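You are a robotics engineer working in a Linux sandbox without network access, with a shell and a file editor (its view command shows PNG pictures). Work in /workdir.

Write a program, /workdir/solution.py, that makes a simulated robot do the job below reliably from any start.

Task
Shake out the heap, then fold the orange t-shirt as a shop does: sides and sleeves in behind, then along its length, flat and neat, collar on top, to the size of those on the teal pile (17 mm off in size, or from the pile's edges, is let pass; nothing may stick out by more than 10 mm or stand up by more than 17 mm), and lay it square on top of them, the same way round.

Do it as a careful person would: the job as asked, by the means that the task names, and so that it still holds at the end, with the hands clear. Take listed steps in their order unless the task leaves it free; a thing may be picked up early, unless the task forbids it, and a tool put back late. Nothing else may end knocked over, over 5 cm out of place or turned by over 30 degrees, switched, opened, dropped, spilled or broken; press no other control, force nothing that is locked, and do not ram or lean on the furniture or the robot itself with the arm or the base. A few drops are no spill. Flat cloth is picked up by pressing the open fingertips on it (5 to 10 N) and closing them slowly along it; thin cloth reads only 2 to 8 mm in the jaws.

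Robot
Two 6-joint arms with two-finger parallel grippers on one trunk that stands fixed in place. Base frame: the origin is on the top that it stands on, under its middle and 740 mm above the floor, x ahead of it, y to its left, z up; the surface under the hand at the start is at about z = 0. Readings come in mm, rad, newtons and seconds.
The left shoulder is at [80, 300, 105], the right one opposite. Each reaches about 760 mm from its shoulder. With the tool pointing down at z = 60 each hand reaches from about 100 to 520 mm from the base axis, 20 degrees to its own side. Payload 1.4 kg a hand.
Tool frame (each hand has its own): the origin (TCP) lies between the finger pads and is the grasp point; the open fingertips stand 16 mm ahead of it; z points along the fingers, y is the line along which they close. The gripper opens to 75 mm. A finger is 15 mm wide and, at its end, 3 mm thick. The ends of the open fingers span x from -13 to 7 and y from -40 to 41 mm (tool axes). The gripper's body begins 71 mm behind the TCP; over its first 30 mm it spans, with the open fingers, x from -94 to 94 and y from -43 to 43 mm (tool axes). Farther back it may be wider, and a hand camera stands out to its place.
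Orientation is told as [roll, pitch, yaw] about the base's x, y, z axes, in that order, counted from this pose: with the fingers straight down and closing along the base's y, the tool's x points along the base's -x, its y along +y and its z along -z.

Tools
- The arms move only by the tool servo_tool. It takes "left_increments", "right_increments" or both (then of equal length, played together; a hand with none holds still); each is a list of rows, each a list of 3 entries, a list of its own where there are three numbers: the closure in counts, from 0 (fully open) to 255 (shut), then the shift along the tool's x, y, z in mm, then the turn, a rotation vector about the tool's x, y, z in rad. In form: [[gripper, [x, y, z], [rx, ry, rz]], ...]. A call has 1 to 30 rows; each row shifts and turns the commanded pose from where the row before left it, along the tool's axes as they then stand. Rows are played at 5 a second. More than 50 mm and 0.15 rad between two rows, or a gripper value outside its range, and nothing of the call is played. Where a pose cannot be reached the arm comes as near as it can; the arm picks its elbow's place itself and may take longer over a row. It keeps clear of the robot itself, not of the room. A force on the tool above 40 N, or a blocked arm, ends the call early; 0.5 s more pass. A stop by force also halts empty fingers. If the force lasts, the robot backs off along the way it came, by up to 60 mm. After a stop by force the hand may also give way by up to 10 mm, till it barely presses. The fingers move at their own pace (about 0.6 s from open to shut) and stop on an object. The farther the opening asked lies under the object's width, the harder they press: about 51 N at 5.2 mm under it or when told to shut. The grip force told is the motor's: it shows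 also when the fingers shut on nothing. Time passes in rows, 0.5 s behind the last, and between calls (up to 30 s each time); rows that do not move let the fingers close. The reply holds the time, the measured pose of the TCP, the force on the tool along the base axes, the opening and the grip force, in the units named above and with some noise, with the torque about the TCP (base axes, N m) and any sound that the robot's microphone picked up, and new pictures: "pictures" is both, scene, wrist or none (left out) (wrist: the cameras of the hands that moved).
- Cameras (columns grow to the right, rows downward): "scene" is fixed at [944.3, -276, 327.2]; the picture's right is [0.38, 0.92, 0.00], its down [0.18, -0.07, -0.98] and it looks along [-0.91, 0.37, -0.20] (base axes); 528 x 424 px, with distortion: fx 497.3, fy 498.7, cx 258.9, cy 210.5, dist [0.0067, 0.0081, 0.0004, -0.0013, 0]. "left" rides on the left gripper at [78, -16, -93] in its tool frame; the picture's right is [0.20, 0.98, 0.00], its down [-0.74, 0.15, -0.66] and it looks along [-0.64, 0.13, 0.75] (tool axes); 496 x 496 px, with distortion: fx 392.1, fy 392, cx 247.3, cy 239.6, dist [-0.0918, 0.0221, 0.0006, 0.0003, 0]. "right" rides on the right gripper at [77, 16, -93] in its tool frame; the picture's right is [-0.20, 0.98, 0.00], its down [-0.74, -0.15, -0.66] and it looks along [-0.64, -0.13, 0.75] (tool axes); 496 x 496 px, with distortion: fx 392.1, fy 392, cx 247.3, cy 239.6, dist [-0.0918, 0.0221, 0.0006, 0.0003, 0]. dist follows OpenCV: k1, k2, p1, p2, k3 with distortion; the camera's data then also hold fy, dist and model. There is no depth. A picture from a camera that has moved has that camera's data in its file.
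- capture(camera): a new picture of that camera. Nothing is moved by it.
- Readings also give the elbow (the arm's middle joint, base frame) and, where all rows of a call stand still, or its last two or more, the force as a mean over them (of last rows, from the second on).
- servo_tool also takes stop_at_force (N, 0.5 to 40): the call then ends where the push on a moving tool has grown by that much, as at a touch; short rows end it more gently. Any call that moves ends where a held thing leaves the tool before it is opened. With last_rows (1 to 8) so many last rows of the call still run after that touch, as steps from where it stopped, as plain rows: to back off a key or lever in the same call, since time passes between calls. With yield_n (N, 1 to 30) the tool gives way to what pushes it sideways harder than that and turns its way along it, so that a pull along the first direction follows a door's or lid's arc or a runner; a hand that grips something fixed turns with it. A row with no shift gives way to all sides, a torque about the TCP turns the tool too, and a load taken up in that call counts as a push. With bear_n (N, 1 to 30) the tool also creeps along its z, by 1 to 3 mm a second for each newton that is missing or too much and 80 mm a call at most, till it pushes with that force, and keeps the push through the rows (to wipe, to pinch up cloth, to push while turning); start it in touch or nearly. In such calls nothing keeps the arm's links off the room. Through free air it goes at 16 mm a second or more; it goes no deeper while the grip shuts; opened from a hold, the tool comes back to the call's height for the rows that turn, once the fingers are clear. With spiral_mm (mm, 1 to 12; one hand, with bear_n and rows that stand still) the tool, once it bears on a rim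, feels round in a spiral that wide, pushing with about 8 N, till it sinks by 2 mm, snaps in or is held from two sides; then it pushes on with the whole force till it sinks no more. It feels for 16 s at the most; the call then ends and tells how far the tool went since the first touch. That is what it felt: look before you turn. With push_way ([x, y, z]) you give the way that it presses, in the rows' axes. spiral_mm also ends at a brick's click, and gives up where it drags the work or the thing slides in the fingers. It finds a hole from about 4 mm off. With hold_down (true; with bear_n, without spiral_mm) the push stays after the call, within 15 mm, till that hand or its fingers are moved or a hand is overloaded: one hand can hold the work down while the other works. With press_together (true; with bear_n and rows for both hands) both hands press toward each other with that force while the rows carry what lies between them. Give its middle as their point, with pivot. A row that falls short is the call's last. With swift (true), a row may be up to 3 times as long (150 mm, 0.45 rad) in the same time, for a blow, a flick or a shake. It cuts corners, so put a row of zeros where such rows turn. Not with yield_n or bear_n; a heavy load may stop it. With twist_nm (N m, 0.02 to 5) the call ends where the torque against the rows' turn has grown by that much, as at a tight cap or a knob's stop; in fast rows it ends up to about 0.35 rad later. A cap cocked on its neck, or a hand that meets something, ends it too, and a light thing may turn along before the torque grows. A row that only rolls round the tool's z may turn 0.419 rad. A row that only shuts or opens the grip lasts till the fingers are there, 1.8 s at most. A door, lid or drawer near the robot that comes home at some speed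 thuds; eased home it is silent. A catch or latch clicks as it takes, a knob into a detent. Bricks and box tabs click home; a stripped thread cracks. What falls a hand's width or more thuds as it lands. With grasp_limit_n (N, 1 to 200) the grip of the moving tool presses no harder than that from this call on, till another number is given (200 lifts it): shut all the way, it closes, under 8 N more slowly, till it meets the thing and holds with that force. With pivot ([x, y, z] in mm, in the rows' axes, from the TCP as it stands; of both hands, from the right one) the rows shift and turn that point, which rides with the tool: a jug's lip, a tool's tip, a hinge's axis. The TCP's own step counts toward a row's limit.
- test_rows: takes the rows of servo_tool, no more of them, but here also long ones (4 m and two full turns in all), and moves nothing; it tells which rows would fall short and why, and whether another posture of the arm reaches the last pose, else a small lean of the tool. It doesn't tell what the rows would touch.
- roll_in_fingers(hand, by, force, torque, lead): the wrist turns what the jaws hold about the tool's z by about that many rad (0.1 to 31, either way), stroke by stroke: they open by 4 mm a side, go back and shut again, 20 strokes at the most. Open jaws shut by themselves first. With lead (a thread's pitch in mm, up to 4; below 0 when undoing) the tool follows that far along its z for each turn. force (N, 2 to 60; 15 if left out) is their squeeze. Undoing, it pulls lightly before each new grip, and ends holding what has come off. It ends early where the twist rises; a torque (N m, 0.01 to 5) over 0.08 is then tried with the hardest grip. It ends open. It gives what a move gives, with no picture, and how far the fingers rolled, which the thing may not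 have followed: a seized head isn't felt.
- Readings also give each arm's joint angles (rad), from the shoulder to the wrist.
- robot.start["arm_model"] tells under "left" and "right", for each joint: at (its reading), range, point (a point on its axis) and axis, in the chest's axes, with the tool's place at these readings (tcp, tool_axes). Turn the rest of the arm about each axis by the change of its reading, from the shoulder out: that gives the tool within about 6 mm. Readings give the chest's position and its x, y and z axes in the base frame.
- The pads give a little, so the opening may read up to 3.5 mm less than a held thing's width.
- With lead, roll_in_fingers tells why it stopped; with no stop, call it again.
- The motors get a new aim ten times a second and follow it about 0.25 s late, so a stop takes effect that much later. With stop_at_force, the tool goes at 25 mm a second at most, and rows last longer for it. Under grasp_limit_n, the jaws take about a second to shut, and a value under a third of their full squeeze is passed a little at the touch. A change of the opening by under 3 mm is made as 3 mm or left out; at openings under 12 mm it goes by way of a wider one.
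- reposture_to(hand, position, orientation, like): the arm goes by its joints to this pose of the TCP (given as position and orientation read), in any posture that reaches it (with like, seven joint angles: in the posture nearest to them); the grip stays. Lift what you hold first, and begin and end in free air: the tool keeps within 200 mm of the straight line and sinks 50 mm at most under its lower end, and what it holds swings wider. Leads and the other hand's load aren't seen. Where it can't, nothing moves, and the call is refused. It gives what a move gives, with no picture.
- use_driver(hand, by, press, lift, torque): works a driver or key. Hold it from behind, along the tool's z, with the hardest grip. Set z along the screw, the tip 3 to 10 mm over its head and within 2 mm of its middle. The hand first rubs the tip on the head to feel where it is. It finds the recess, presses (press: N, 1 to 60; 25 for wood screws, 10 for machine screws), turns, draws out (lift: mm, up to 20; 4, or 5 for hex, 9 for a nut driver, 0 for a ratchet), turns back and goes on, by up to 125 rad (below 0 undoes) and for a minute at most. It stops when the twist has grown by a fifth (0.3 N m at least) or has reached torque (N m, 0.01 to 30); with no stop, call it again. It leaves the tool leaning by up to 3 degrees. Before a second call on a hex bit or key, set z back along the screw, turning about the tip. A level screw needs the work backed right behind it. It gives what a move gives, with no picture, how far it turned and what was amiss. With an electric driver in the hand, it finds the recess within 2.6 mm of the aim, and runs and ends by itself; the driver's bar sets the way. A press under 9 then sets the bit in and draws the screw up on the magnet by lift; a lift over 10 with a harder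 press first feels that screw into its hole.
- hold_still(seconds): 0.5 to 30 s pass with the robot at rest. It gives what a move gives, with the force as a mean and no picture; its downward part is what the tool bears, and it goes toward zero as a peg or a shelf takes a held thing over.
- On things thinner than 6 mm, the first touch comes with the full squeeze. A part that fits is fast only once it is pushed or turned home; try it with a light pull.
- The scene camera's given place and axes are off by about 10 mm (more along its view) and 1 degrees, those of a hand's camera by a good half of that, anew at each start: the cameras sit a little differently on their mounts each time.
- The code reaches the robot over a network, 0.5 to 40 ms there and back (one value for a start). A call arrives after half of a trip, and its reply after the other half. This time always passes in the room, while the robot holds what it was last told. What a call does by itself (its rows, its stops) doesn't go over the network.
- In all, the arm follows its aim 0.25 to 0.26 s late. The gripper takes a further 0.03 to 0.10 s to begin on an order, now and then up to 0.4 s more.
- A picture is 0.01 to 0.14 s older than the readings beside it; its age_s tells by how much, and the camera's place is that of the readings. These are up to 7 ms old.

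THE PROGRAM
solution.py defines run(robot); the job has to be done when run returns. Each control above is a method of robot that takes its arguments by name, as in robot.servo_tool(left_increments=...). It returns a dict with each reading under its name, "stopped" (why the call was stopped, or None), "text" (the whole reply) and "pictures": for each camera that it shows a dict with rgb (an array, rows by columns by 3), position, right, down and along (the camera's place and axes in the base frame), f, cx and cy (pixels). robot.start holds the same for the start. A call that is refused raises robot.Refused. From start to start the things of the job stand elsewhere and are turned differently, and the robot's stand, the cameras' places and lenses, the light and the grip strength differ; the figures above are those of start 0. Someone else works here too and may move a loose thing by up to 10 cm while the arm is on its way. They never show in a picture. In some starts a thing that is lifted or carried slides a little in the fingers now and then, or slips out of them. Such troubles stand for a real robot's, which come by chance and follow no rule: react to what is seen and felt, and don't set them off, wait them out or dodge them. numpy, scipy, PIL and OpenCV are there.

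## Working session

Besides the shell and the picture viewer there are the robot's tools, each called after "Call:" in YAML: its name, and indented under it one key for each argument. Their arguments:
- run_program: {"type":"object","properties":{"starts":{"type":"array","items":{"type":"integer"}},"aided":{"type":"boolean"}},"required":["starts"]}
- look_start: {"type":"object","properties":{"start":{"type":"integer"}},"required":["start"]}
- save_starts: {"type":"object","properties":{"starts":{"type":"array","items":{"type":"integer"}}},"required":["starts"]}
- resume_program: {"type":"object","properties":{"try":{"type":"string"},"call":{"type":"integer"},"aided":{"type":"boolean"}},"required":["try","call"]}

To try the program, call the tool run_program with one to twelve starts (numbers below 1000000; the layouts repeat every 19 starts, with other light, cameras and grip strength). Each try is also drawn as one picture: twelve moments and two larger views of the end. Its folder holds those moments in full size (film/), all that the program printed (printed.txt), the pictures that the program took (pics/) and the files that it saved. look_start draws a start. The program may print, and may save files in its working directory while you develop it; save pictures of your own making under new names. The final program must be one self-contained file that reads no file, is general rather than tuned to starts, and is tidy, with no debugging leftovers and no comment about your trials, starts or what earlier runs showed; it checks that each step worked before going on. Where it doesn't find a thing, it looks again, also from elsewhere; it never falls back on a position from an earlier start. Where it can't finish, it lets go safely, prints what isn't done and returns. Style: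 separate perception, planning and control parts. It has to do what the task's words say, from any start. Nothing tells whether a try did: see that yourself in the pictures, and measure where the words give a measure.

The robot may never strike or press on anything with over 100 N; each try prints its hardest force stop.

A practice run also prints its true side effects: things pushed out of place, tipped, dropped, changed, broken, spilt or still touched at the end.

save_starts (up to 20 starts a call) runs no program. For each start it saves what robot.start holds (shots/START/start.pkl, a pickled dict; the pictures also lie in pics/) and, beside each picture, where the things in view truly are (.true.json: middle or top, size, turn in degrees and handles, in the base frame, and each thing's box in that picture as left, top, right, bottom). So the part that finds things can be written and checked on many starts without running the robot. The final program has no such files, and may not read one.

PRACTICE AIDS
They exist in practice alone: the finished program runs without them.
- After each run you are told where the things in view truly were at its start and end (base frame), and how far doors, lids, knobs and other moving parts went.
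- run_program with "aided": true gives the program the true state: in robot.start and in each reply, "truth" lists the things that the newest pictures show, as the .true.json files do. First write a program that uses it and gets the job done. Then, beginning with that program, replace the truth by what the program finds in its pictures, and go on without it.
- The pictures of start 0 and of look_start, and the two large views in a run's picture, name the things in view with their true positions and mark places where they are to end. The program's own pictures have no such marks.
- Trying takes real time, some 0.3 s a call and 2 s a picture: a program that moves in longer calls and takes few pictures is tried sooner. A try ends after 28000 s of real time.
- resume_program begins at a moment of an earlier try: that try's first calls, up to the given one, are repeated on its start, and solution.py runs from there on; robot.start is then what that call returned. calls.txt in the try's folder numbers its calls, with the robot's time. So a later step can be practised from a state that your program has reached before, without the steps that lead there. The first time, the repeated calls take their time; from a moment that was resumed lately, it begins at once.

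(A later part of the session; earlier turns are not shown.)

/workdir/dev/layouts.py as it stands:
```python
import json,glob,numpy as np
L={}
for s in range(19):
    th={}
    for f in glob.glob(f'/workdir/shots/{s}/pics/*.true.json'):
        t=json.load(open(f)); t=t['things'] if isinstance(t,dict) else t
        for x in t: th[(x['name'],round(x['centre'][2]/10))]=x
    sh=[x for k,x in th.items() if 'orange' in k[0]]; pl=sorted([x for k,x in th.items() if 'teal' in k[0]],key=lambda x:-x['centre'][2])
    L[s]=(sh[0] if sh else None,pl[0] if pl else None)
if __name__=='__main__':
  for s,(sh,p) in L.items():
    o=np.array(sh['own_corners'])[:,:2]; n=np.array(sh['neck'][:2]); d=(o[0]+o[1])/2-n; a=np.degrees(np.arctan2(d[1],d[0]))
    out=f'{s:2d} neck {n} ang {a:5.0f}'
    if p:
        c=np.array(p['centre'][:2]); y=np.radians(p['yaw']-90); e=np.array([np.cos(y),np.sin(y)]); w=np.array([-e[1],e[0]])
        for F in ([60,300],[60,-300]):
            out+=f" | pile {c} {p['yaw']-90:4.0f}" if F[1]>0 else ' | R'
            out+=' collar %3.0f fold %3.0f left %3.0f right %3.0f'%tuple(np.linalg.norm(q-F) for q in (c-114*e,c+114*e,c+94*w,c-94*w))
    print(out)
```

View /workdir/tmp.png

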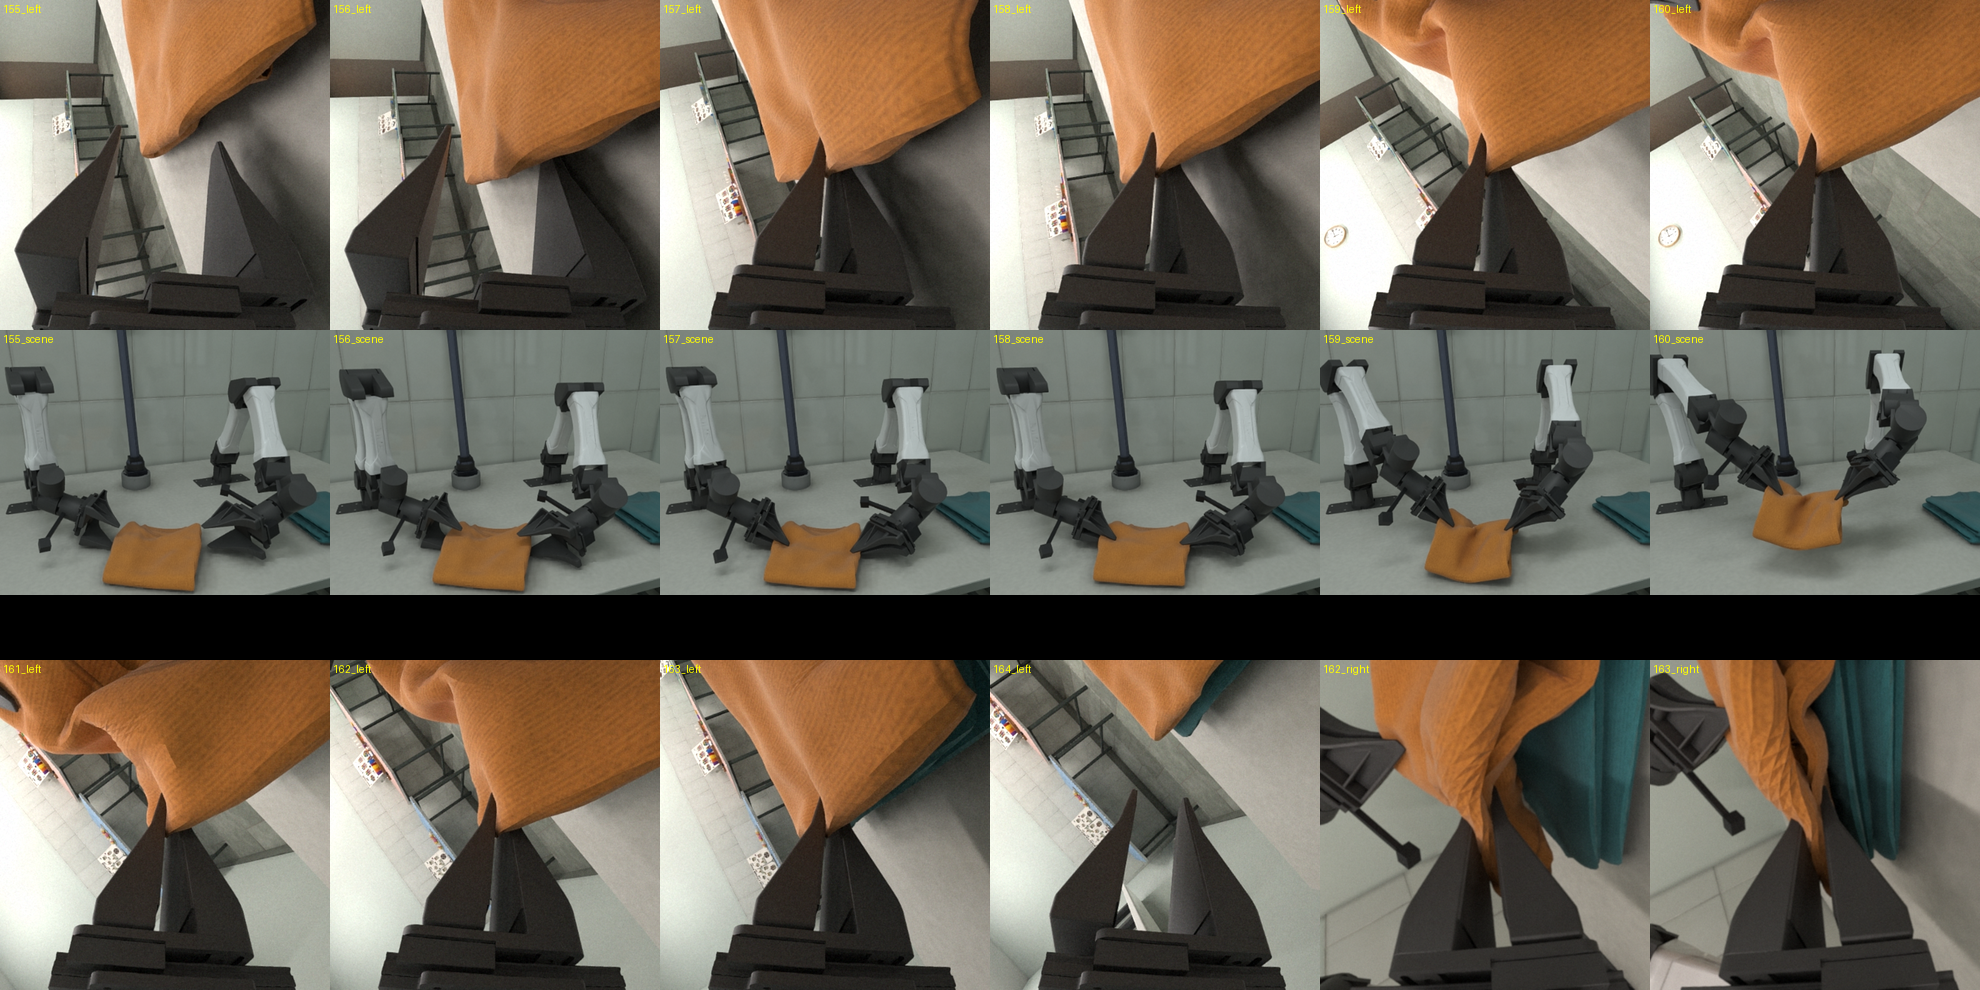

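```bash
cd /workdir && wc -l src/*.py && cat dev/mk.sh && cat dev/e26.py && cat src/a_head.py && cat src/f_job.py
```

```text
  182 src/a_head.py
  187 src/b2_plan.py
  222 src/b3_moves.py
  100 src/b4_room.py
  363 src/b_percept.py
  220 src/c_control.py
  155 src/e_skills.py
  272 src/f_job.py
  132 src/x_dev.py
 1833 total
#!/bin/bash
cd /workdir; F="src/a_head.py src/b_percept.py src/b2_plan.py src/b3_moves.py src/b4_room.py src/c_control.py src/e_skills.py src/f_job.py"
if [ $# -gt 0 ]; then cat $F src/x_dev.py "$@" > solution.py; else cat $F > solution.py; fi; python3 -m py_compile solution.py; date
PICS |= {'lay_on_pile'}
"""Fold the orange t-shirt as a shop does and lay it on the teal pile."""
import itertools
from dataclasses import dataclass, replace

import cv2
import numpy as np
from scipy.spatial.transform import Rotation

HANDS = ("left", "right")
UP = np.array([0.0, 0.0, 1.0])
TOOL_DOWN = np.diag([-1.0, 1.0, -1.0])
TIP = np.array([0.0, 0.0, 16.0])        # the point between the fingertips, tool axes
FULL_OPEN = 75.0


class Trouble(Exception):
    """A step that could not be done."""


# ---------------------------------------------------------------- geometry

def cross(a, b):
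    return np.stack([a[..., 1] * b[..., 2] - a[..., 2] * b[..., 1],
                     a[..., 2] * b[..., 0] - a[..., 0] * b[..., 2],
                     a[..., 0] * b[..., 1] - a[..., 1] * b[..., 0]], -1)


def turn(vector):
    """Rotation matrix of a rotation vector."""
    return cv2.Rodrigues(np.asarray(vector, float))[0]


def turn_between(first, second):
    """Rotation vector, in the outer frame, that takes one orientation to another."""
    return Rotation.from_matrix(second @ first.T).as_rotvec()


def unit(vector):
    return np.asarray(vector, float) / np.linalg.norm(vector)


def heading(angle):
    return np.array([np.cos(angle), np.sin(angle)])


def bearing(vector):
    return float(np.arctan2(vector[1], vector[0]))


def wrap(angle):
    return (angle + np.pi) % (2 * np.pi) - np.pi


def lifted(point, z):
    return np.array([point[0], point[1], z], float)


@dataclass
class Frame:
    """A frame on the table. For a shirt, u runs from the collar to the hem and v across."""
    origin: np.ndarray
    angle: float

    @property
    def axes(self):
        return np.array([heading(self.angle), heading(self.angle + np.pi / 2)])

    def world(self, uv):
        return np.asarray(uv, float) @ self.axes + self.origin

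    def local(self, xy):
        return (np.asarray(xy, float)[..., :2] - self.origin) @ self.axes.T

    def at(self, uv, angle=0.0):
        """The frame that lies at this place of this one, turned by an angle."""
        return Frame(self.world(uv), self.angle + angle)

    def toward(self, other, steps):
        """Even steps from this frame to another, both included."""
        ends = (np.r_[frame.origin, frame.angle] for frame in (self, other))
        return [Frame(row[:2], row[2]) for row in np.linspace(*ends, steps + 1)]


@dataclass
class Piece:
    """Folded cloth: a rectangle about the origin of its frame, with the collar toward -u."""
    frame: Frame
    length: float
    width: float

    @property
    def outline(self):
        return np.array([[1, 1], [-1, 1], [-1, -1], [1, -1]]) * [self.length, self.width] / 2

    @property
    def collar(self):
        return self.frame.at([-self.length / 2, 0])


def nearest_edge(points, polygon):
    """For each point: distance outside the nearest edge's line, its normal, and the plain distance."""
    along = np.roll(polygon, -1, 0) - polygon
    offset = points[:, None] - polygon
    share = np.clip((offset * along).sum(2) / (along * along).sum(1), 0, 1)
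    offset = offset - share[..., None] * along
    distance = np.linalg.norm(offset, axis=2)
    row, edge = np.arange(len(points)), distance.argmin(1)
    normal = np.c_[along[edge, 1], -along[edge, 0]]
    normal /= np.linalg.norm(normal, axis=1)[:, None]
    return (offset[row, edge] * normal).sum(1), normal, distance[row, edge]


class Arm:
    """Kinematics of one arm, as its motors read it and as it truly stands.

    The errors are: joint offsets (6), the camera's shift and turn on its mount (6),
    the foot's shift (3) and tilt (2), and the gains of the first four joints (4).
    """
    JOINTS = [0, 1, 3, 4, 5, 6]
    SPREAD = np.r_[0.015, 0.015, 0.02, 0.05, 0.04, 0.06, 4, 4, 7, [0.012] * 3, [25] * 3, [0.005] * 2, [0.005] * 4]
    USUAL = np.r_[0, 0.006, -0.003, np.zeros(11), 3, 0, -0.013, 0, 0.0065, 0.0054, 0]
    FLEX = np.array([0, 0.0010, 0.0025, 0.0035, 0.005, 0.007])     # rad for each N m of weight
    PLAY = 0.004                                                   # rad
    MASSES = np.array([1.2, 1.0, 1.3])
    STIFFNESS = np.array([80.0, 80, 80, 10, 10, 10])               # N m for each rad

    def __init__(self, model, chest):
        self.home = np.array(model["at"])[self.JOINTS]
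        self.limits = np.array(model["range"])[self.JOINTS]
        self.limits[1, 0] = -0.7            # the elbow stays off what is behind the robot
        self.points = np.array(model["point"])[self.JOINTS] + chest
        self.axes = np.array([unit(model["axis"][j]) for j in self.JOINTS])
        self.tcp = np.array(model["tcp"]) + chest
        self.tool = Rotation.from_matrix(np.array(model["tool_axes"]).T).as_matrix()
        self.foot = self.points[0, :2]
        self.errors = self.USUAL

    def chain(self, q):
        """TCP, tool axes, joint points and joint axes by the motors' readings."""
        rotation, shift, points, axes = np.eye(3), np.zeros(3), [], []
        for point, axis, angle in zip(self.points, self.axes, q - self.home):
            points.append(rotation @ point + shift)
            axes.append(rotation @ axis)
            rotation = rotation @ turn(axis * angle)
            shift = points[-1] - rotation @ point
        return rotation @ self.tcp + shift, rotation @ self.tool, np.array(points), np.array(axes)

    def posture(self, q, chain=None):
        """All that the errors' effect depends on at these readings."""
        tcp, _, points, axes = chain or self.chain(q)
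        centres = np.array([points[1] + points[2], points[2] + points[3], points[4] + tcp]) / 2
        borne = np.arange(6)[:, None] <= np.array([1, 2, 5])
        lever = (cross(centres - points[:, None], -0.0098 * UP) * axes[:, None]).sum(2)
        return q, points, axes, (lever * borne) @ self.MASSES

    def correction(self, posture, errors=None):
        """Rotation and shift that take the hand from where it is read to where it is."""
        errors = self.errors if errors is None else errors
        q, points, axes, torque = posture
        slip = errors[:6] + self.FLEX * torque + np.r_[errors[17:21], 0, 0] * (q - self.home)
        rotation = turn([errors[15], errors[16], 0])
        shift = points[0] - rotation @ points[0] + errors[12:15]
        for point, axis, angle in zip(points, axes, slip):
            fixed = rotation @ point + shift
            rotation = rotation @ turn(axis * angle)
            shift = fixed - rotation @ point
        return rotation, shift

    def true_pose(self, q):
        """Where the fingertips are, and the tool's axes."""
        tcp, tool, _, _ = chain = self.chain(q)
        rotation, shift = self.correction(self.posture(q, chain))
        return rotation @ (tcp + tool @ TIP) + shift, rotation @ tool

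    def pressing(self, q, newtons):
        """Readings to ask for so that the soft joints, held at q, push the fingertips down with this force."""
        tcp, tool, points, axes = self.chain(q)
        return q + cross(axes, tcp + tool @ TIP - points) @ (-newtons * UP) / 1000 / self.STIFFNESS

    def seed(self, tip, roll):
        """Readings from which the solver finds the usual posture for this place."""
        return np.array([bearing(tip[:2] - self.foot) * self.axes[0, 2], 0.3, 1.7, 0.9, 1.57, np.clip(roll, -3, 3)])


# ---------------------------------------------------------------- the job

class Job:
    """The steps in their order. Each looks first, has a few tries, and checks what it did."""
    TRIES = 3

    def __init__(self, robot):
        self.driver = Driver(robot)
        self.eyes = Eyes(self.driver)
        self.hands = Hands(self.driver, self.eyes)
        self.postures = self.driver.postures
        self.room = self.pile = None
        self.shirt, self.folded = None, []      # the shirt's frame and its folded sides, till it is folded in half
        self.packet = self.toes = None

    def steps(self):
        return [("finding the shirt and the pile", self.survey),
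                ("laying the shirt out within reach", self.spread_out),
                *(("folding in a side and its sleeve", lambda side=side: self.fold_side(side)) for side in SideFold.ORDER),
                ("folding the shirt along its length", self.fold_in_half),
                ("turning it the same way round as the pile", self.turn_packet),
                ("laying it on the pile", self.lay_on_pile),
                ("flattening it square on the pile", self.finish)]

    # ---- looking

    def survey(self):
        """Look over the table, find the flat shirt and calibrate both arms on it; then find the pile."""
        arms, views = self.driver.arms, []
        for _ in range(self.TRIES):
            views += self.eyes.sweep()
            shirt, _, _ = match_outline(whole_table(views, CLOTH_Z), OUTLINE, np.radians(np.arange(-180, 180, 4)))
            if shirt is not None:
                corners = shirt.world([[410, 140], [410, -140], [120, 190], [120, -190]])
                views += self.eyes.study("right", corners) + self.eyes.study("left", corners)
                self.shirt, misfit = calibrate(arms, views, self.eyes.learn_fingers(views), shirt)
                if misfit < 3.0:
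                    break
                for arm in arms.values():
                    arm.errors = Arm.USUAL
                views = []
        else:
            raise Trouble("no orange shirt was found lying open")
        self.room = Room(arms, self.shirt)
        self.find_pile(rough_pile(views))

    def find_pile(self, guess):
        for _ in range(self.TRIES):
            guess = guess or rough_pile(self.eyes.sweep())
            if guess is not None:
                views = self.eyes.look_round(guess)
                self.pile = fit_pile(views, guess)
                if self.pile and np.linalg.norm(self.pile.frame.origin - guess.origin) < 30:
                    self.room.set_pile(self.pile)
                    self.postures.obstacles = pile_as_balls(self.pile)
                    return
                guess = rough_pile(views)
        raise Trouble("the teal pile was not found")

    def find_cloth(self, guess, outline, z):
        """Look at the cloth where it should be, and farther afield if it isn't all there. Returns frame and views."""
        low, high = outline.min(0), outline.max(0)
        middle, spread = (low + high) / 2, np.maximum((high - low) / 2 - [110, 170], [0, 0])
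        spots = [middle + spread * way for way in ([-1, -1], [1, -1], [1, 1], [-1, 1])[:4 if spread[1] else 2]]
        angles, frame = guess.angle + np.radians(np.arange(-40, 41, 4)), guess
        for _ in range(self.TRIES):
            views = self.eyes.look_over(frame.world(spots))
            found, agreement, cover = match_outline(whole_table(views, z), outline, angles)
            if agreement > 0.8 and cover > 0.65 and np.linalg.norm(found.world(middle) - frame.world(middle)) < 50:
                return found, views
            if found is None:
                found = match_outline(whole_table(self.eyes.sweep(), z), outline, angles)[0]
            frame = found or frame
        raise Trouble("the shirt does not lie as it should")

    def find_shirt(self):
        frame, views = self.find_cloth(self.shirt, shirt_outline(self.folded), CLOTH_Z)
        self.shirt = refit(views, frame, self.folded)
        return views

    def find_strip(self):
        """The shirt with both sides folded in, as wide as it is at the shoulders."""
        points = cloth_points(self.find_shirt(), self.shirt, 5.5)
        strip = fit_piece(points, self.shirt.angle)
        low, high = side_edges(points, strip.collar, [CollarFold.GRIP_U + 4])[0]
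        aside = (low + high) / 2
        return Piece(strip.frame.at([0, aside / 2], -aside / strip.length), strip.length, high - low)

    def find_packet(self):
        frame, views = self.find_cloth(self.packet.frame, self.packet.outline, 12.0)
        views += [self.eyes.look_at(other_hand(self.eyes.handiest(frame.origin)), frame.origin)]
        self.packet = fit_piece(cloth_points(views, frame, 12.0), frame.angle)

    # ---- bringing the cloth within reach

    def slide_to(self, piece, end, z, force):
        slide = plan_slide(self.postures, piece, end, z)
        if slide is None:
            raise Trouble("no hand can slide the shirt")
        self.hands.slide(slide, force)

    def place_shirt(self, strains):
        """Slide the open shirt to where these moves are easy. Returns False if there is no such place."""
        for _ in range(self.TRIES):
            if worst_strain(strains, self.postures, self.shirt, 12.0) < 12.0:
                break
            outline = shirt_outline(self.folded)
            place = self.room.best_place(self.shirt, outline, np.linspace(-0.3, 0.3, 7), np.arange(-160, 161, 20), strains, 20.0)
            if place is None or np.abs(place.world(outline) - self.shirt.world(outline)).max() < 25:
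                return place is not None
            low, high = np.clip([outline.min(0), outline.max(0)], [0, -166], [434, 166])
            self.slide_to(Piece(self.shirt.at((low + high) / 2), *(high - low)), place.at((low + high) / 2), CLOTH_Z, 6.0)
            self.shirt = place
            self.find_shirt()
        return True

    def spread_out(self):
        """Put the shirt where all its folds can be made, or else both side folds."""
        self.find_shirt()
        sides = [side_strain(side) for side in SideFold.ORDER]
        self.place_shirt(sides + [collar_strain(436.0, 178.0, 201.0)]) or self.place_shirt(sides)

    def place_strip(self):
        """Slide the strip to where both hands can fold it."""
        for _ in range(self.TRIES):
            strip = self.find_strip()
            strains = [collar_strain(strip.length, strip.width)]
            now = worst_strain(strains, self.postures, strip.frame, 300.0)
            place = now > 10 and self.room.best_place(strip.frame, strip.outline, np.linspace(-0.9, 0.9, 13),
                                                      np.arange(-200, 201, 25), strains, min(45.0, now - 8))
            if not place:
                return strip
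            self.slide_to(strip, place, 8.0, 7.0)
            self.shirt = place.at(strip.frame.local(self.shirt.origin))
        return self.find_strip()

    # ---- folding

    def fold_side(self, side):
        fold = SideFold(side)
        for attempt in range(self.TRIES):
            if attempt:
                self.find_shirt()
            self.place_shirt([side_strain(side)])
            if self.take_sleeve_over(fold) and self.press_side(fold):
                return
        raise Trouble("the sleeve could not be taken over")

    def take_sleeve_over(self, fold):
        driver, hands, shirt = self.driver, self.hands, self.shirt
        hand = fold.plan(self.postures, shirt, hands.FEASIBLE)[1]
        view, = self.eyes.look_from(hands.prepare({hand: fold.outline(shirt)}, 55.0))
        sleeve, agreement = find_part([view], shirt, fold.sleeve, 75, 24, 0.2, cell=1.0)
        if agreement < 0.5:
            return False
        landed = hands.pinch(hand, lambda share_open: fold.grip(sleeve, share_open))
        tip, tool = driver.pose(hand)
        held = hands.holding(1.0, hands=[hand])
        if held:
            dragged = Frame(shirt.origin + tip[:2] - landed, shirt.angle)
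            driver.follow({hand: fold.course(dragged, sleeve, tool, tip[:2], sleeve.local(landed), 16)})
        hands.let_go(hand, -fold.onward @ shirt.axes * held)
        return held

    def press_side(self, fold):
        """Check the new fold and pat it flat. Returns False if the side still lies open."""
        side, stations = fold.side, np.linspace(25, 415, 8)
        views = self.eyes.look_over(self.shirt.world([[110, 20 * side], [340, 20 * side]]))
        self.shirt = refit(views, self.shirt, self.folded + [side])
        edge = side * side_edges(cloth_points(views, self.shirt, 8.0), self.shirt, stations)[:, int(side > 0)]
        if edge.max() > fold.line + 45:
            return False
        self.folded.append(side)
        along = np.c_[stations, np.polyval(np.polyfit(stations, edge, 1), stations) - 12][::-1]
        spots = np.vstack([along, [[100, 15], [120, -35], [160, -5]]]) * [1, side]
        self.hands.pat(self.shirt.world(spots), CLOTH_Z, 35.0 + 10 * len(self.folded))
        return True

    def fold_in_half(self):
        hands = self.hands
        for _ in range(self.TRIES):
            strip = self.place_strip()
            fold = CollarFold(strip)
            hands.begin(fold.outline())
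            if hands.nip(fold) and hands.holding(1.0):
                break
            hands.slip_out(fold.held)
        else:
            raise Trouble("the shoulders could not be taken")
        arch = fold.arch(32)
        if not hands.move(goals_of(arch)):
            raise Trouble("the arms were stopped over the fold")
        hands.slip_out({hand: course[-1] for hand, course in arch.items()})
        self.packet = Piece(strip.frame.at([strip.length / 2 - 90, 0], np.pi), 226.0, strip.width + 4)
        self.find_packet()
        if abs(self.packet.length - self.pile.length) > 45:
            raise Trouble("the fold did not halve the shirt")

    # ---- stacking

    def turn_packet(self):
        """Turn the packet on the table till its collar is toward the robot and both hands can carry it."""
        for attempt in range(self.TRIES + 1):
            packet = self.packet
            if self.toes is None:
                turned = replace(packet, frame=Frame(packet.frame.origin, self.pile.frame.angle / 4 - 0.45))
                self.toes = Carry.best_toes(Postures(self.driver.arms), turned, self.pile)
            if self.toes is None:
                raise Trouble("the pile is out of reach")
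            strains = [carry_strain(packet, self.pile, self.toes)]
            now = worst_strain(strains, self.postures, packet.frame, 300.0)
            place = now > 15 and attempt < self.TRIES and self.room.best_place(
                packet.frame, packet.outline, wrap(np.arange(-0.75, 0.2, 0.15) - packet.frame.angle),
                np.arange(-120, 121, 30), strains, min(50.0, now - 10))
            if not place:
                return
            self.slide_to(packet, place.at([0, 0], 0.04 * (place.angle - packet.frame.angle)), 8.0, 8.0)
            self.packet = replace(packet, frame=place)
            self.find_packet()

    def lay_on_pile(self):
        hands = self.hands
        for attempt in range(self.TRIES):
            self.find_pile(self.pile.frame)
            self.find_packet()
            self.turn_packet()
            carry = Carry(self.packet, self.pile, self.toes)
            hands.begin(carry.outline())
            if hands.scoop(carry) and hands.holding(4.8 if attempt < self.TRIES - 1 else 1.0):
                break
            hands.slip_out(carry.held)
        else:
            raise Trouble("the folded shirt could not be taken up")
        hands.bias = {hand: np.zeros(3) for hand in HANDS}
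        low, up = carry.slack(carry.held, 65.0), carry.slack(carry.held, carry.HEIGHT)
        over, near = carry.slack(carry.laid, carry.HEIGHT), carry.slack(carry.laid, PILE_TOP + 60)
        for first, second, steps in ((carry.held, low, 6), (low, up, 6), (up, over, 20), (over, near, 5)):
            if not hands.glide(first, second, steps) or not hands.holding(1.0):
                raise Trouble("the folded shirt was lost on the way")
        hands.correct({hand: jaws.goal() for hand, jaws in near.items()}, (1, 1, 1))
        hands.glide(near, carry.laid, 6)
        hands.slip_out(carry.laid)

    def finish(self):
        pile = self.pile
        spots = [[u, v] for u, row in ((90, (-70, 70)), (15, (70, -70)), (-55, (-70, 0, 70))) for v in row]
        self.eyes.park(*HANDS)
        self.hands.pat(pile.frame.world(spots), PILE_TOP + 10, 60.0)
        views = self.eyes.look_round(pile.frame)
        self.eyes.park(*HANDS)
        uv = footprint(views, pile.frame, ORANGE, np.arange(PILE_TOP, PILE_TOP + 40, 4))
        if len(uv) < 5000:
            raise Trouble("the shirt does not lie on the pile")
        beyond = np.r_[-uv.min(0), uv.max(0)] - np.tile([pile.length, pile.width], 2) / 2
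        print("The shirt lies on the pile, %.0f by %.0f mm; its edges are at most %.0f mm off the pile's."
              % (*np.ptp(uv, axis=0), np.abs(beyond).max()))
        if np.abs(beyond).max() > 17:
            raise Trouble("the shirt does not lie square")


def run(robot):
    job = Job(robot)
    steps = job.steps()
    for number, (_, step) in enumerate(steps):
        try:
            step()
        except (Trouble, robot.Refused) as trouble:
            print(f"Stopped: {trouble}. Not done: " + "; ".join(name for name, _ in steps[number:]) + ".")
            job.hands.put_down()
            return
```

```bash
cd /workdir && cat src/e_skills.py && cat src/x_dev.py
```

```text
class Hands:
    """What the hands do to cloth: pinch, scoop, let go, pat and slide."""
    FEASIBLE = 110.0

    def __init__(self, driver, eyes):
        self.driver, self.eyes, self.postures = driver, eyes, driver.postures
        self.flipped, self.bias = (), {}

    def paths(self, courses, start=None):
        """Joint paths along goals, with the fingers' order and the corrections found for this move."""
        fitted = {hand: [(goal.flipped() if hand in self.flipped else goal).shifted(self.bias[hand]) for goal in course]
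                  for hand, course in courses.items()}
        return self.postures.follow(fitted, start or self.driver.aim)[0]

    def move(self, courses, push=0.0):
        """Follow goals, pressing down with so many newtons. Returns whether that ran to its end."""
        arms = self.driver.arms
        return self.driver.play({hand: [(arms[hand].pressing(q, push), opening) for q, opening in path]
                                 for hand, path in self.paths(courses).items()})

    def glide(self, first, second, steps):
        return self.move(goals_of({hand: first[hand].toward(second[hand], steps) + [second[hand]] for hand in first}))

    def correct(self, goals, axes=(1, 1, 0)):
        """Aim the next moves off by most of what the hands now miss these goals by."""
        for hand, goal in goals.items():
            self.bias[hand] = self.bias[hand] + 0.7 * np.clip(goal.tip - self.driver.pose(hand)[0], -12, 12) * axes

    def prepare(self, outline, height=70.0):
        """Choose the postures for a move and park the idle hand. Returns the readings above its beginning."""
        self.eyes.park(*(hand for hand in HANDS if hand not in outline))
        cost, q, self.flipped = self.postures.search(outline, self.driver.aim)
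        if cost > self.FEASIBLE:
            raise Trouble("the arms cannot reach")
        self.bias = {hand: np.zeros(3) for hand in HANDS}
        rising = {hand: [course[0].shifted(z * UP) for z in (height / 2, height)] for hand, course in outline.items()}
        return {hand: path[-1][0] for hand, path in self.paths(rising, {**self.driver.aim, **q}).items()}

    def begin(self, outline, height=70.0):
        """Bring the hands to hover over the beginning of a move."""
        first = {hand: course[0] for hand, course in outline.items()}
        lowest = height + min(goal.tip[2] for goal in first.values())
        if not self.driver.travel(self.prepare(outline, height), {hand: goal.opening for hand, goal in first.items()}, lowest):
            raise Trouble("the way was blocked")

    def descend(self, goals, last=14.0):
        """Come down to just over these goals, and take out what the hands miss them by."""
        self.move({hand: [goal.shifted(z * UP) for z in (45, 30, last, last)] for hand, goal in goals.items()})
        self.correct(goals)

    def holding(self, thinnest, thickest=np.inf, hands=HANDS):
        return all(thinnest < self.driver.width(hand) < thickest for hand in hands)

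    def pinch(self, hand, grip):
        """Press the open fingertips on the cloth and close them slowly. Returns where the inner one landed."""
        self.descend({hand: grip(1.0)})
        self.move({hand: [grip(1.0)]})
        self.move({hand: [grip(1.0)] * 2}, 7.0)
        outward = unit(grip(1.0).tip - grip(0.0).tip)
        landed = self.driver.pose(hand)[0] - outward * self.driver.width(hand) / 2
        self.move({hand: [grip(share).shifted(-8 * outward) for share in (*np.linspace(1, 0, 7)[1:], 0)]}, 7.0)
        return landed[:2]

    def nip(self, fold):
        """Stand the outer fingers on the table beside the cloth's edges, close them over those, and lift a little."""
        self.descend({hand: jaws.goal() for hand, jaws in fold.open.items()})
        shut = {hand: replace(jaws.moved(-6), opening=0.0) for hand, jaws in fold.open.items()}
        return (self.move(goals_of({hand: [jaws.moved(0, 6), jaws, jaws] for hand, jaws in fold.open.items()}), 0.5)
                and self.move(goals_of({hand: jaws.toward(shut[hand], 6) + [shut[hand]]
                                        for hand, jaws in fold.open.items()}), 1.0)
                and self.glide(shut, fold.held, 3))

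    def scoop(self, carry):
        """Slide the lower fingers under the packet's sides, close the upper ones down on it, and lift a little."""
        def course(poses):
            return goals_of({hand: [pose[hand] for pose in poses] for hand in HANDS})

        self.descend({hand: jaws.goal() for hand, jaws in carry.scooping(-carry.GAP).items()}, 10.0)
        depths = np.r_[-carry.GAP, np.linspace(-carry.GAP, carry.DEPTH, 8), carry.DEPTH]
        shares = np.r_[np.linspace(1, 0, 8)[1:], 0]
        return (self.move(course([carry.scooping(depth) for depth in depths]), 0.5)
                and self.move(course([carry.scooping(carry.DEPTH, 0, share) for share in shares]), 2.0)
                and self.glide(carry.scooping(carry.DEPTH, 3, 0), carry.held, 4))

    def slip_out(self, poses, out=45.0, rise=6.0):
        """Open the upper fingers and draw the lower ones out from under the cloth's sides."""
        courses = {}
        for hand, jaws in poses.items():
            wide = replace(jaws.opened(26.0), care=1.0)
            away = replace(wide, u=wide.u - out * np.sin(wide.toe + wide.skew), v=wide.v + out * np.cos(wide.toe + wide.skew),
                           z=wide.z + rise)
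            courses[hand] = jaws.toward(wide, 2) + [wide] + wide.toward(away, 6) + away.toward(away.moved(5, 70), 2)
        self.move(goals_of(courses))

    def let_go(self, hand, way):
        """Open a pinch and draw the fingers back out of the cloth."""
        driver = self.driver
        driver.play({hand: driver.still(hand, 2, 34.0)})
        back = driver.aimed(hand)[0] + lifted(30 * way, 15)
        driver.follow({hand: driver.straight(hand, back, 4) + driver.straight(hand, back + 50 * UP, 1)})

    def pat(self, points, z, height, force=6.0):
        """Press the cloth flat at these points, with the hand that reaches them best."""
        driver, options = self.driver, []
        for hand in HANDS:
            arm, stands, total = driver.arms[hand], [], 0.0
            for point in points:
                goal = Goal(lifted(point, z), [(TOOL_Y, cross(UP, lifted(unit(point - arm.foot), 0)), 60), (TOOL_Z, -UP, 20)])
                q, miss, cost = self.postures.solve({hand: goal}, {hand: arm.seed(point, 0.0)}, stay=1.0)
                total += min(10 * miss + cost, 100)
                if 10 * miss + cost < 40:
                    stands.append((goal.tip, q[hand]))
            options.append((total, hand, stands))
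        _, hand, stands = min(options, key=lambda option: option[0])
        arm, path = driver.arms[hand], []
        for tip, low in stands:
            tool = arm.true_pose(low)[1]
            wishes = [(TOOL_Y, tool[:, 1], 60), (TOOL_Z, tool[:, 2], 20)]
            near, middle, top = (self.postures.solve({hand: Goal(tip + up * UP, wishes)}, {hand: low})[0][hand]
                                 for up in (6, 0.45 * height, height))
            press = arm.pressing(low, force)
            path += [(q, 20.0) for q in (top, top, middle, near, press, press, middle, top)]
        self.eyes.park(other_hand(hand))
        if path and driver.travel({hand: path[0][0]}, {hand: 20.0}, z + height + 25):
            driver.play({hand: path})

    def slide(self, slide, force):
        """Press on the cloth and take it along over the table."""
        self.begin(slide.outline())
        steps = int(max(np.linalg.norm(slide.end.origin - slide.start.origin) / 12,
                        abs(slide.end.angle - slide.start.angle) * slide.radius / 12)) + 2
        courses = slide.courses(steps)
        self.descend({hand: course[0] for hand, course in courses.items()}, 25.0)
        self.move({hand: [course[0].shifted(8 * UP)] for hand, course in courses.items()})
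        self.move({hand: course[:1] + course + course[-1:] for hand, course in courses.items()}, force)
        self.rise(*courses)

    def rise(self, *hands):
        driver = self.driver
        tips = {hand: driver.pose(hand)[0] for hand in hands}
        driver.follow({hand: [goal for up in (5, 35, 75) for goal in driver.straight(hand, tip + up * UP, 1)]
                       for hand, tip in tips.items()})

    def put_down(self):
        """Lower what the hands may hold, open them and go clear."""
        driver = self.driver
        tips = {hand: driver.aimed(hand)[0] for hand in HANDS if driver.opening[hand] < 5}
        if tips:
            driver.follow({hand: driver.straight(hand, lifted(tip, min(tip[2], PILE_TOP + 25)), 8) for hand, tip in tips.items()})
            driver.play({hand: driver.still(hand, 3, 30.0) for hand in tips})
            driver.follow({hand: driver.straight(hand, driver.aimed(hand)[0] - 45 * driver.aimed(hand)[1][:, 2], 5) for hand in tips})
            self.rise(*tips)
        self.eyes.park(*HANDS)


# ================================================================ DEV OVERLAY
import pickle, time, os, sys, re, traceback
np.set_printoptions(precision=1, suppress=True, linewidth=200)
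T0 = time.time()
LOG = open('log.txt', 'w')
START = int(re.findall(r'start(\d+)', os.getcwd())[-1]) if 'start' in os.getcwd() else -1
NCALL, PICS, JOB = [0], set(), [None]
def say(*a):
    print(*a, file=LOG, flush=True)
def things(reply, name='orange'):
    t = reply.get('truth') or []
    t = t['things'] if isinstance(t, dict) else t
    return [x for x in t if name in x['name']]
def fmt(f):
    if isinstance(f, Piece): return fmt(f.frame) + ' %.0fx%.0f' % (f.length, f.width)
    return '(%.0f,%.0f,%.2f)' % (*f.origin, f.angle) if isinstance(f, Frame) else str(f)
def callers(n=5):
    f, out = sys._getframe(2), []
    while f and len(out) < n:
        if f.f_code.co_name not in ('wrapped', '<listcomp>', '<lambda>', 'play'): out.append(f.f_code.co_name)
        f = f.f_back
    return out
_play = Driver.play
def play(self, paths, pictures='none', *a, **k):
    who = callers()
    if pictures == 'none' and who[0] != 'travel' and PICS & set(who[:4]): pictures = 'both'
    ok = _play(self, paths, pictures, *a, **k)
    r = self.reply
    for h in paths:
        p, R = self.pose(h); c, _ = self.aimed(h)
        say(f"  [{NCALL[0]}] {'<'.join(who[:3]):28s} t={r['clock']:.1f} real={time.time()-T0:.0f} {h[0]} aim{c} off{p-c} z{np.round(R[:,2]*100).astype(int)} F{np.array(r[h+'_wrist_force'])} w={r[h+'_gripper_width']}", '' if ok else 'FAIL %s %s' % (r['stopped'], [x for x in r['text'].split('\n') if 'reach' in x]))
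    if not ok: say('R FAIL', NCALL[0], '<'.join(who[:3]), r['stopped'], [x for x in r['text'].split('\n') if 'reach' in x])
    return ok
Driver.play = play
class Counted:
    def __init__(s, r): s.r = r; s.start = r.start; s.Refused = r.Refused
    def __getattr__(s, n):
        def f(*a, **k):
            NCALL[0] += 1
            return getattr(s.r, n)(*a, **k)
        return f
def tell(frame, tag):
    for x in things(JOB[0].driver.reply):
        say('R  ', tag, 'own', np.c_[frame.local(np.array(x['own_corners'])), np.array(x['own_corners'])[:, 2]].round().astype(int).tolist(), 'neck', frame.local(x['neck']).round(), 'top', x['top_z'], 'open', x['lies_open'])
def draw(views, frame, name, z=8, ur=(-60, 500), vr=(-300, 300), us=(0, 217, 434)):
    t = TopView(views, frame, ur, vr, z, 1.0); im = t.rgb.copy()
    for v in (-94.5, 94.5): im[::6, int(v - vr[0])] = (0, 0, 255)
    for u in us: im[int(u - ur[0]), ::6] = (0, 0, 255)
    cv2.imwrite(name + '.png', im[..., ::-1])
def draw_piece(views, frame, name, z): draw(views, frame, name, z, (-180, 180), (-170, 170), (-114.5, 114.5))
def after(owner, name, fn):
    old = owner[name] if isinstance(owner, dict) else getattr(owner, name)
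    def wrapped(*a, **k):
        r = old(*a, **k); fn(r, *a, **k); return r
    owner.__setitem__(name, wrapped) if isinstance(owner, dict) else setattr(owner, name, wrapped)
G = globals(); LAST = {}
def W(): return [JOB[0].driver.width(h) for h in HANDS]
def keep(name, views):
    pickle.dump([(v.rgb, v.labels, v.lens, v.distortion, v.camera()) for v in views], open(name + '.pkl', 'wb'))
def _shirt(r, job):
    say('R shirt', NCALL[0], fmt(job.shirt), job.folded, [tuple(e) for e in side_edges(cloth_points(r, job.shirt, 6), job.shirt, (20, 60, 120, 200, 280, 350, 420)).astype(int).tolist()] if job.folded else '')
    draw(r, job.shirt, 'v%03d_shirt' % NCALL[0], 5); tell(job.shirt, 'shirt')
def _packet(r, job):
    say('R packet', NCALL[0], fmt(job.packet)); draw_piece(LAST['pts'], job.packet.frame, 'v%03d_packet' % NCALL[0], 15); tell(job.packet.frame, 'packet')
def _pile(r, views, frame):
    say('R pile', NCALL[0], fmt(r), [(r.frame.local(x['centre']).round().tolist(), round(float(np.degrees(wrap(np.radians(x['yaw'] - 90) - r.frame.angle))), 1)) for x in things(JOB[0].driver.reply, 'teal')] if r else '')
    if r: draw_piece(views, r.frame, 'v_pile', 36); keep('pile', views)
def extent(p, name):
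    rows = [p[np.abs(p[:, 0] - u) < 4, 1] for u in (-85, -60, -30, 0, 40, 85)]; cols = [p[np.abs(p[:, 1] - v) < 4, 0] for v in (-70, 0, 70)]
    c, s, a = cv2.minAreaRect(np.float32(p)); a = (a + 45) % 90 - 45
    say('R', name, 'box u', p[:, 0].min(), p[:, 0].max(), 'v', p[:, 1].min(), p[:, 1].max(), 'rect', np.round(c), np.round(sorted(s)), round(a, 1), 'sides', [(int(r.min()), int(r.max())) for r in rows if len(r)], 'ends', [(int(r.min()), int(r.max())) for r in cols if len(r)])
def _foot(r, views, frame, label, *a):
    if label == ORANGE and len(r):
        extent(r, 'FINAL'); draw_piece(views, frame, 'v%03d_final' % NCALL[0], 60); tell(frame, 'final'); keep('final', views)
after(Job, 'find_shirt', _shirt); after(Job, 'find_packet', _packet); after(G, 'fit_pile', _pile); after(G, 'footprint', _foot)
after(G, 'cloth_points', lambda r, views, *a: LAST.update(pts=views))
after(Job, 'find_strip', lambda r, job: say('R strip', fmt(r)))
after(G, 'match_outline', lambda r, *a: say('   match', fmt(r[0]), round(r[1], 2), round(r[2], 2)))
after(G, 'find_part', lambda r, v, shirt, *a, **k: say('R   sleeve', shirt.local(r[0].world(a[0])) - a[0], round(r[0].angle - shirt.angle, 2), round(r[1], 2)))
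after(G, 'calibrate', lambda r, *a: say('R calibrated', fmt(r[0]), round(r[1], 2)))
after(G, 'plan_slide', lambda r, p, piece, end, z: say('R slide', NCALL[0], fmt(piece.frame), '->', fmt(end), r and {h: (p.round().tolist(), round(l, 1)) for h, (p, l) in r.presses.items()}))
after(Hands, 'pinch', lambda r, *a: say('R   pinch', NCALL[0], W())); after(Hands, 'nip', lambda r, *a: say('R   nip', NCALL[0], r, W()))
after(Hands, 'scoop', lambda r, h, c: say('R   scoop', NCALL[0], r, W(), JOB[0].toes))
after(Hands, 'prepare', lambda r, h, o, *a: say('R   plan', callers()[1:3], round(h.postures.search(o, h.driver.aim)[0]), h.flipped))
def side_views(piece, z, name):
    job = JOB[0]; d = job.driver; ims = []
    for frame, side, far in ((piece.frame, -1, piece.width / 2), (piece.frame.at([0, 0], np.pi / 2), 1, piece.length / 2), (piece.frame, 1, piece.width / 2)):
        opts = []
        for h in HANDS:
            for u in (-100, 100):
                g = Jaws(frame, side, u, far + 110, z + 45, 1.4, toe=-np.sign(u) * 0, opening=75.).goal()
                for gg in (g, g.flipped()):
                    for c, q, fl in d.postures.beginnings(h, [gg], 25):
                        tip, tool = d.arms[h].true_pose(q); eye = tip + tool @ job.eyes.mount[h][0]; ax = tool @ job.eyes.mount[h][1]
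                        loc = ax.T @ (lifted(piece.frame.origin, z) - eye); opts.append((abs(loc[1] / loc[2] + .25) + c / 100, h, q))
        if opts and min(o[0] for o in opts) < .6:
            _, h, q = min(opts, key=lambda o: o[0]); job.eyes.park(other_hand(h)); d.travel({h: q}, {h: 75.}, z + 130, 'wrist')
            ims.append(np.rot90(d.reply['pictures'][h]['rgb'], 1 if d.pose(h)[1][2, 1] > 0 else -1)); job.hands.rise(h); job.eyes.park(h)
    if ims: cv2.imwrite(name + '.png', np.hstack(ims)[..., ::-1])
_survey = Job.survey
def survey(job):
    f = f'/workdir/cache/{START}.pkl'
    if not os.path.exists(f):
        _survey(job); pickle.dump((job.driver.robot.start, {h: job.driver.arms[h].errors for h in HANDS}, (job.shirt.origin, job.shirt.angle), job.eyes.fingers), open(f, 'wb')); return
    _, e, sh, job.eyes.fingers = pickle.load(open(f, 'rb'))
    for h in HANDS: job.driver.arms[h].errors = e[h]
    job.shirt = Frame(*sh); job.room = Room(job.driver.arms, job.shirt); job.eyes.park(*HANDS)
    exec(open('/workdir/dev/layouts.py').read().split('if __name__')[0], LAST); p = LAST['L'][START % 19][1]
    job.find_pile(Frame(np.array(p['centre'][:2]), np.radians(p['yaw'] - 90)))
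Job.survey = survey
def state(job): return dict(start=job.driver.robot.start, errors={h: job.driver.arms[h].errors for h in HANDS}, fingers=job.eyes.fingers, shirt=(job.shirt.origin, job.shirt.angle), folded=list(job.folded), table=job.room.table, toes=job.toes, **{k: v and (v.frame.origin, v.frame.angle, v.length, v.width) for k, v in (('pile', job.pile), ('packet', job.packet))})
HOOKS, RESUME, STOP = {}, None, 99
def run(robot):
    r, first = Counted(robot), 0
    if robot.start['clock'] > 0:
        s = pickle.load(open(f'/workdir/runs/{RESUME[0]}/state{RESUME[1]}.pkl', 'rb')); first = RESUME[1]; r.start = s['start']
    job = JOB[0] = Job(r); d = job.driver
    if first:
        d.reply = robot.start; job.eyes.fingers = s['fingers']; job.shirt = Frame(*s['shirt']); job.folded = s['folded']; job.toes = s['toes']
        for h in HANDS: d.arms[h].errors = s['errors'][h]; d.take_up(h); d.opening[h] = d.width(h)
        job.pile, job.packet = (v and Piece(Frame(v[0], v[1]), v[2], v[3]) for v in (s['pile'], s['packet']))
        job.room = Room(d.arms, job.shirt); job.room.table = s['table']; job.room.set_pile(job.pile); d.postures.obstacles = pile_as_balls(job.pile)
    HOOKS.get('init', lambda j: 0)(job)
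    for k, (name, step) in list(enumerate(job.steps()))[first:STOP]:
        if k: pickle.dump(state(job), open(f'state{k}.pkl', 'wb'))
        say('R == step', k, name, 'at call', NCALL[0], 't', round(d.reply['clock']), 'real', round(time.time() - T0))
        try:
            step(); HOOKS.get(k, lambda j: 0)(job)
        except Exception as e:
            say('R TROUBLE', repr(e), '' if isinstance(e, Trouble) else traceback.format_exc()); print('TROUBLE', repr(e)); job.hands.put_down(); return
```

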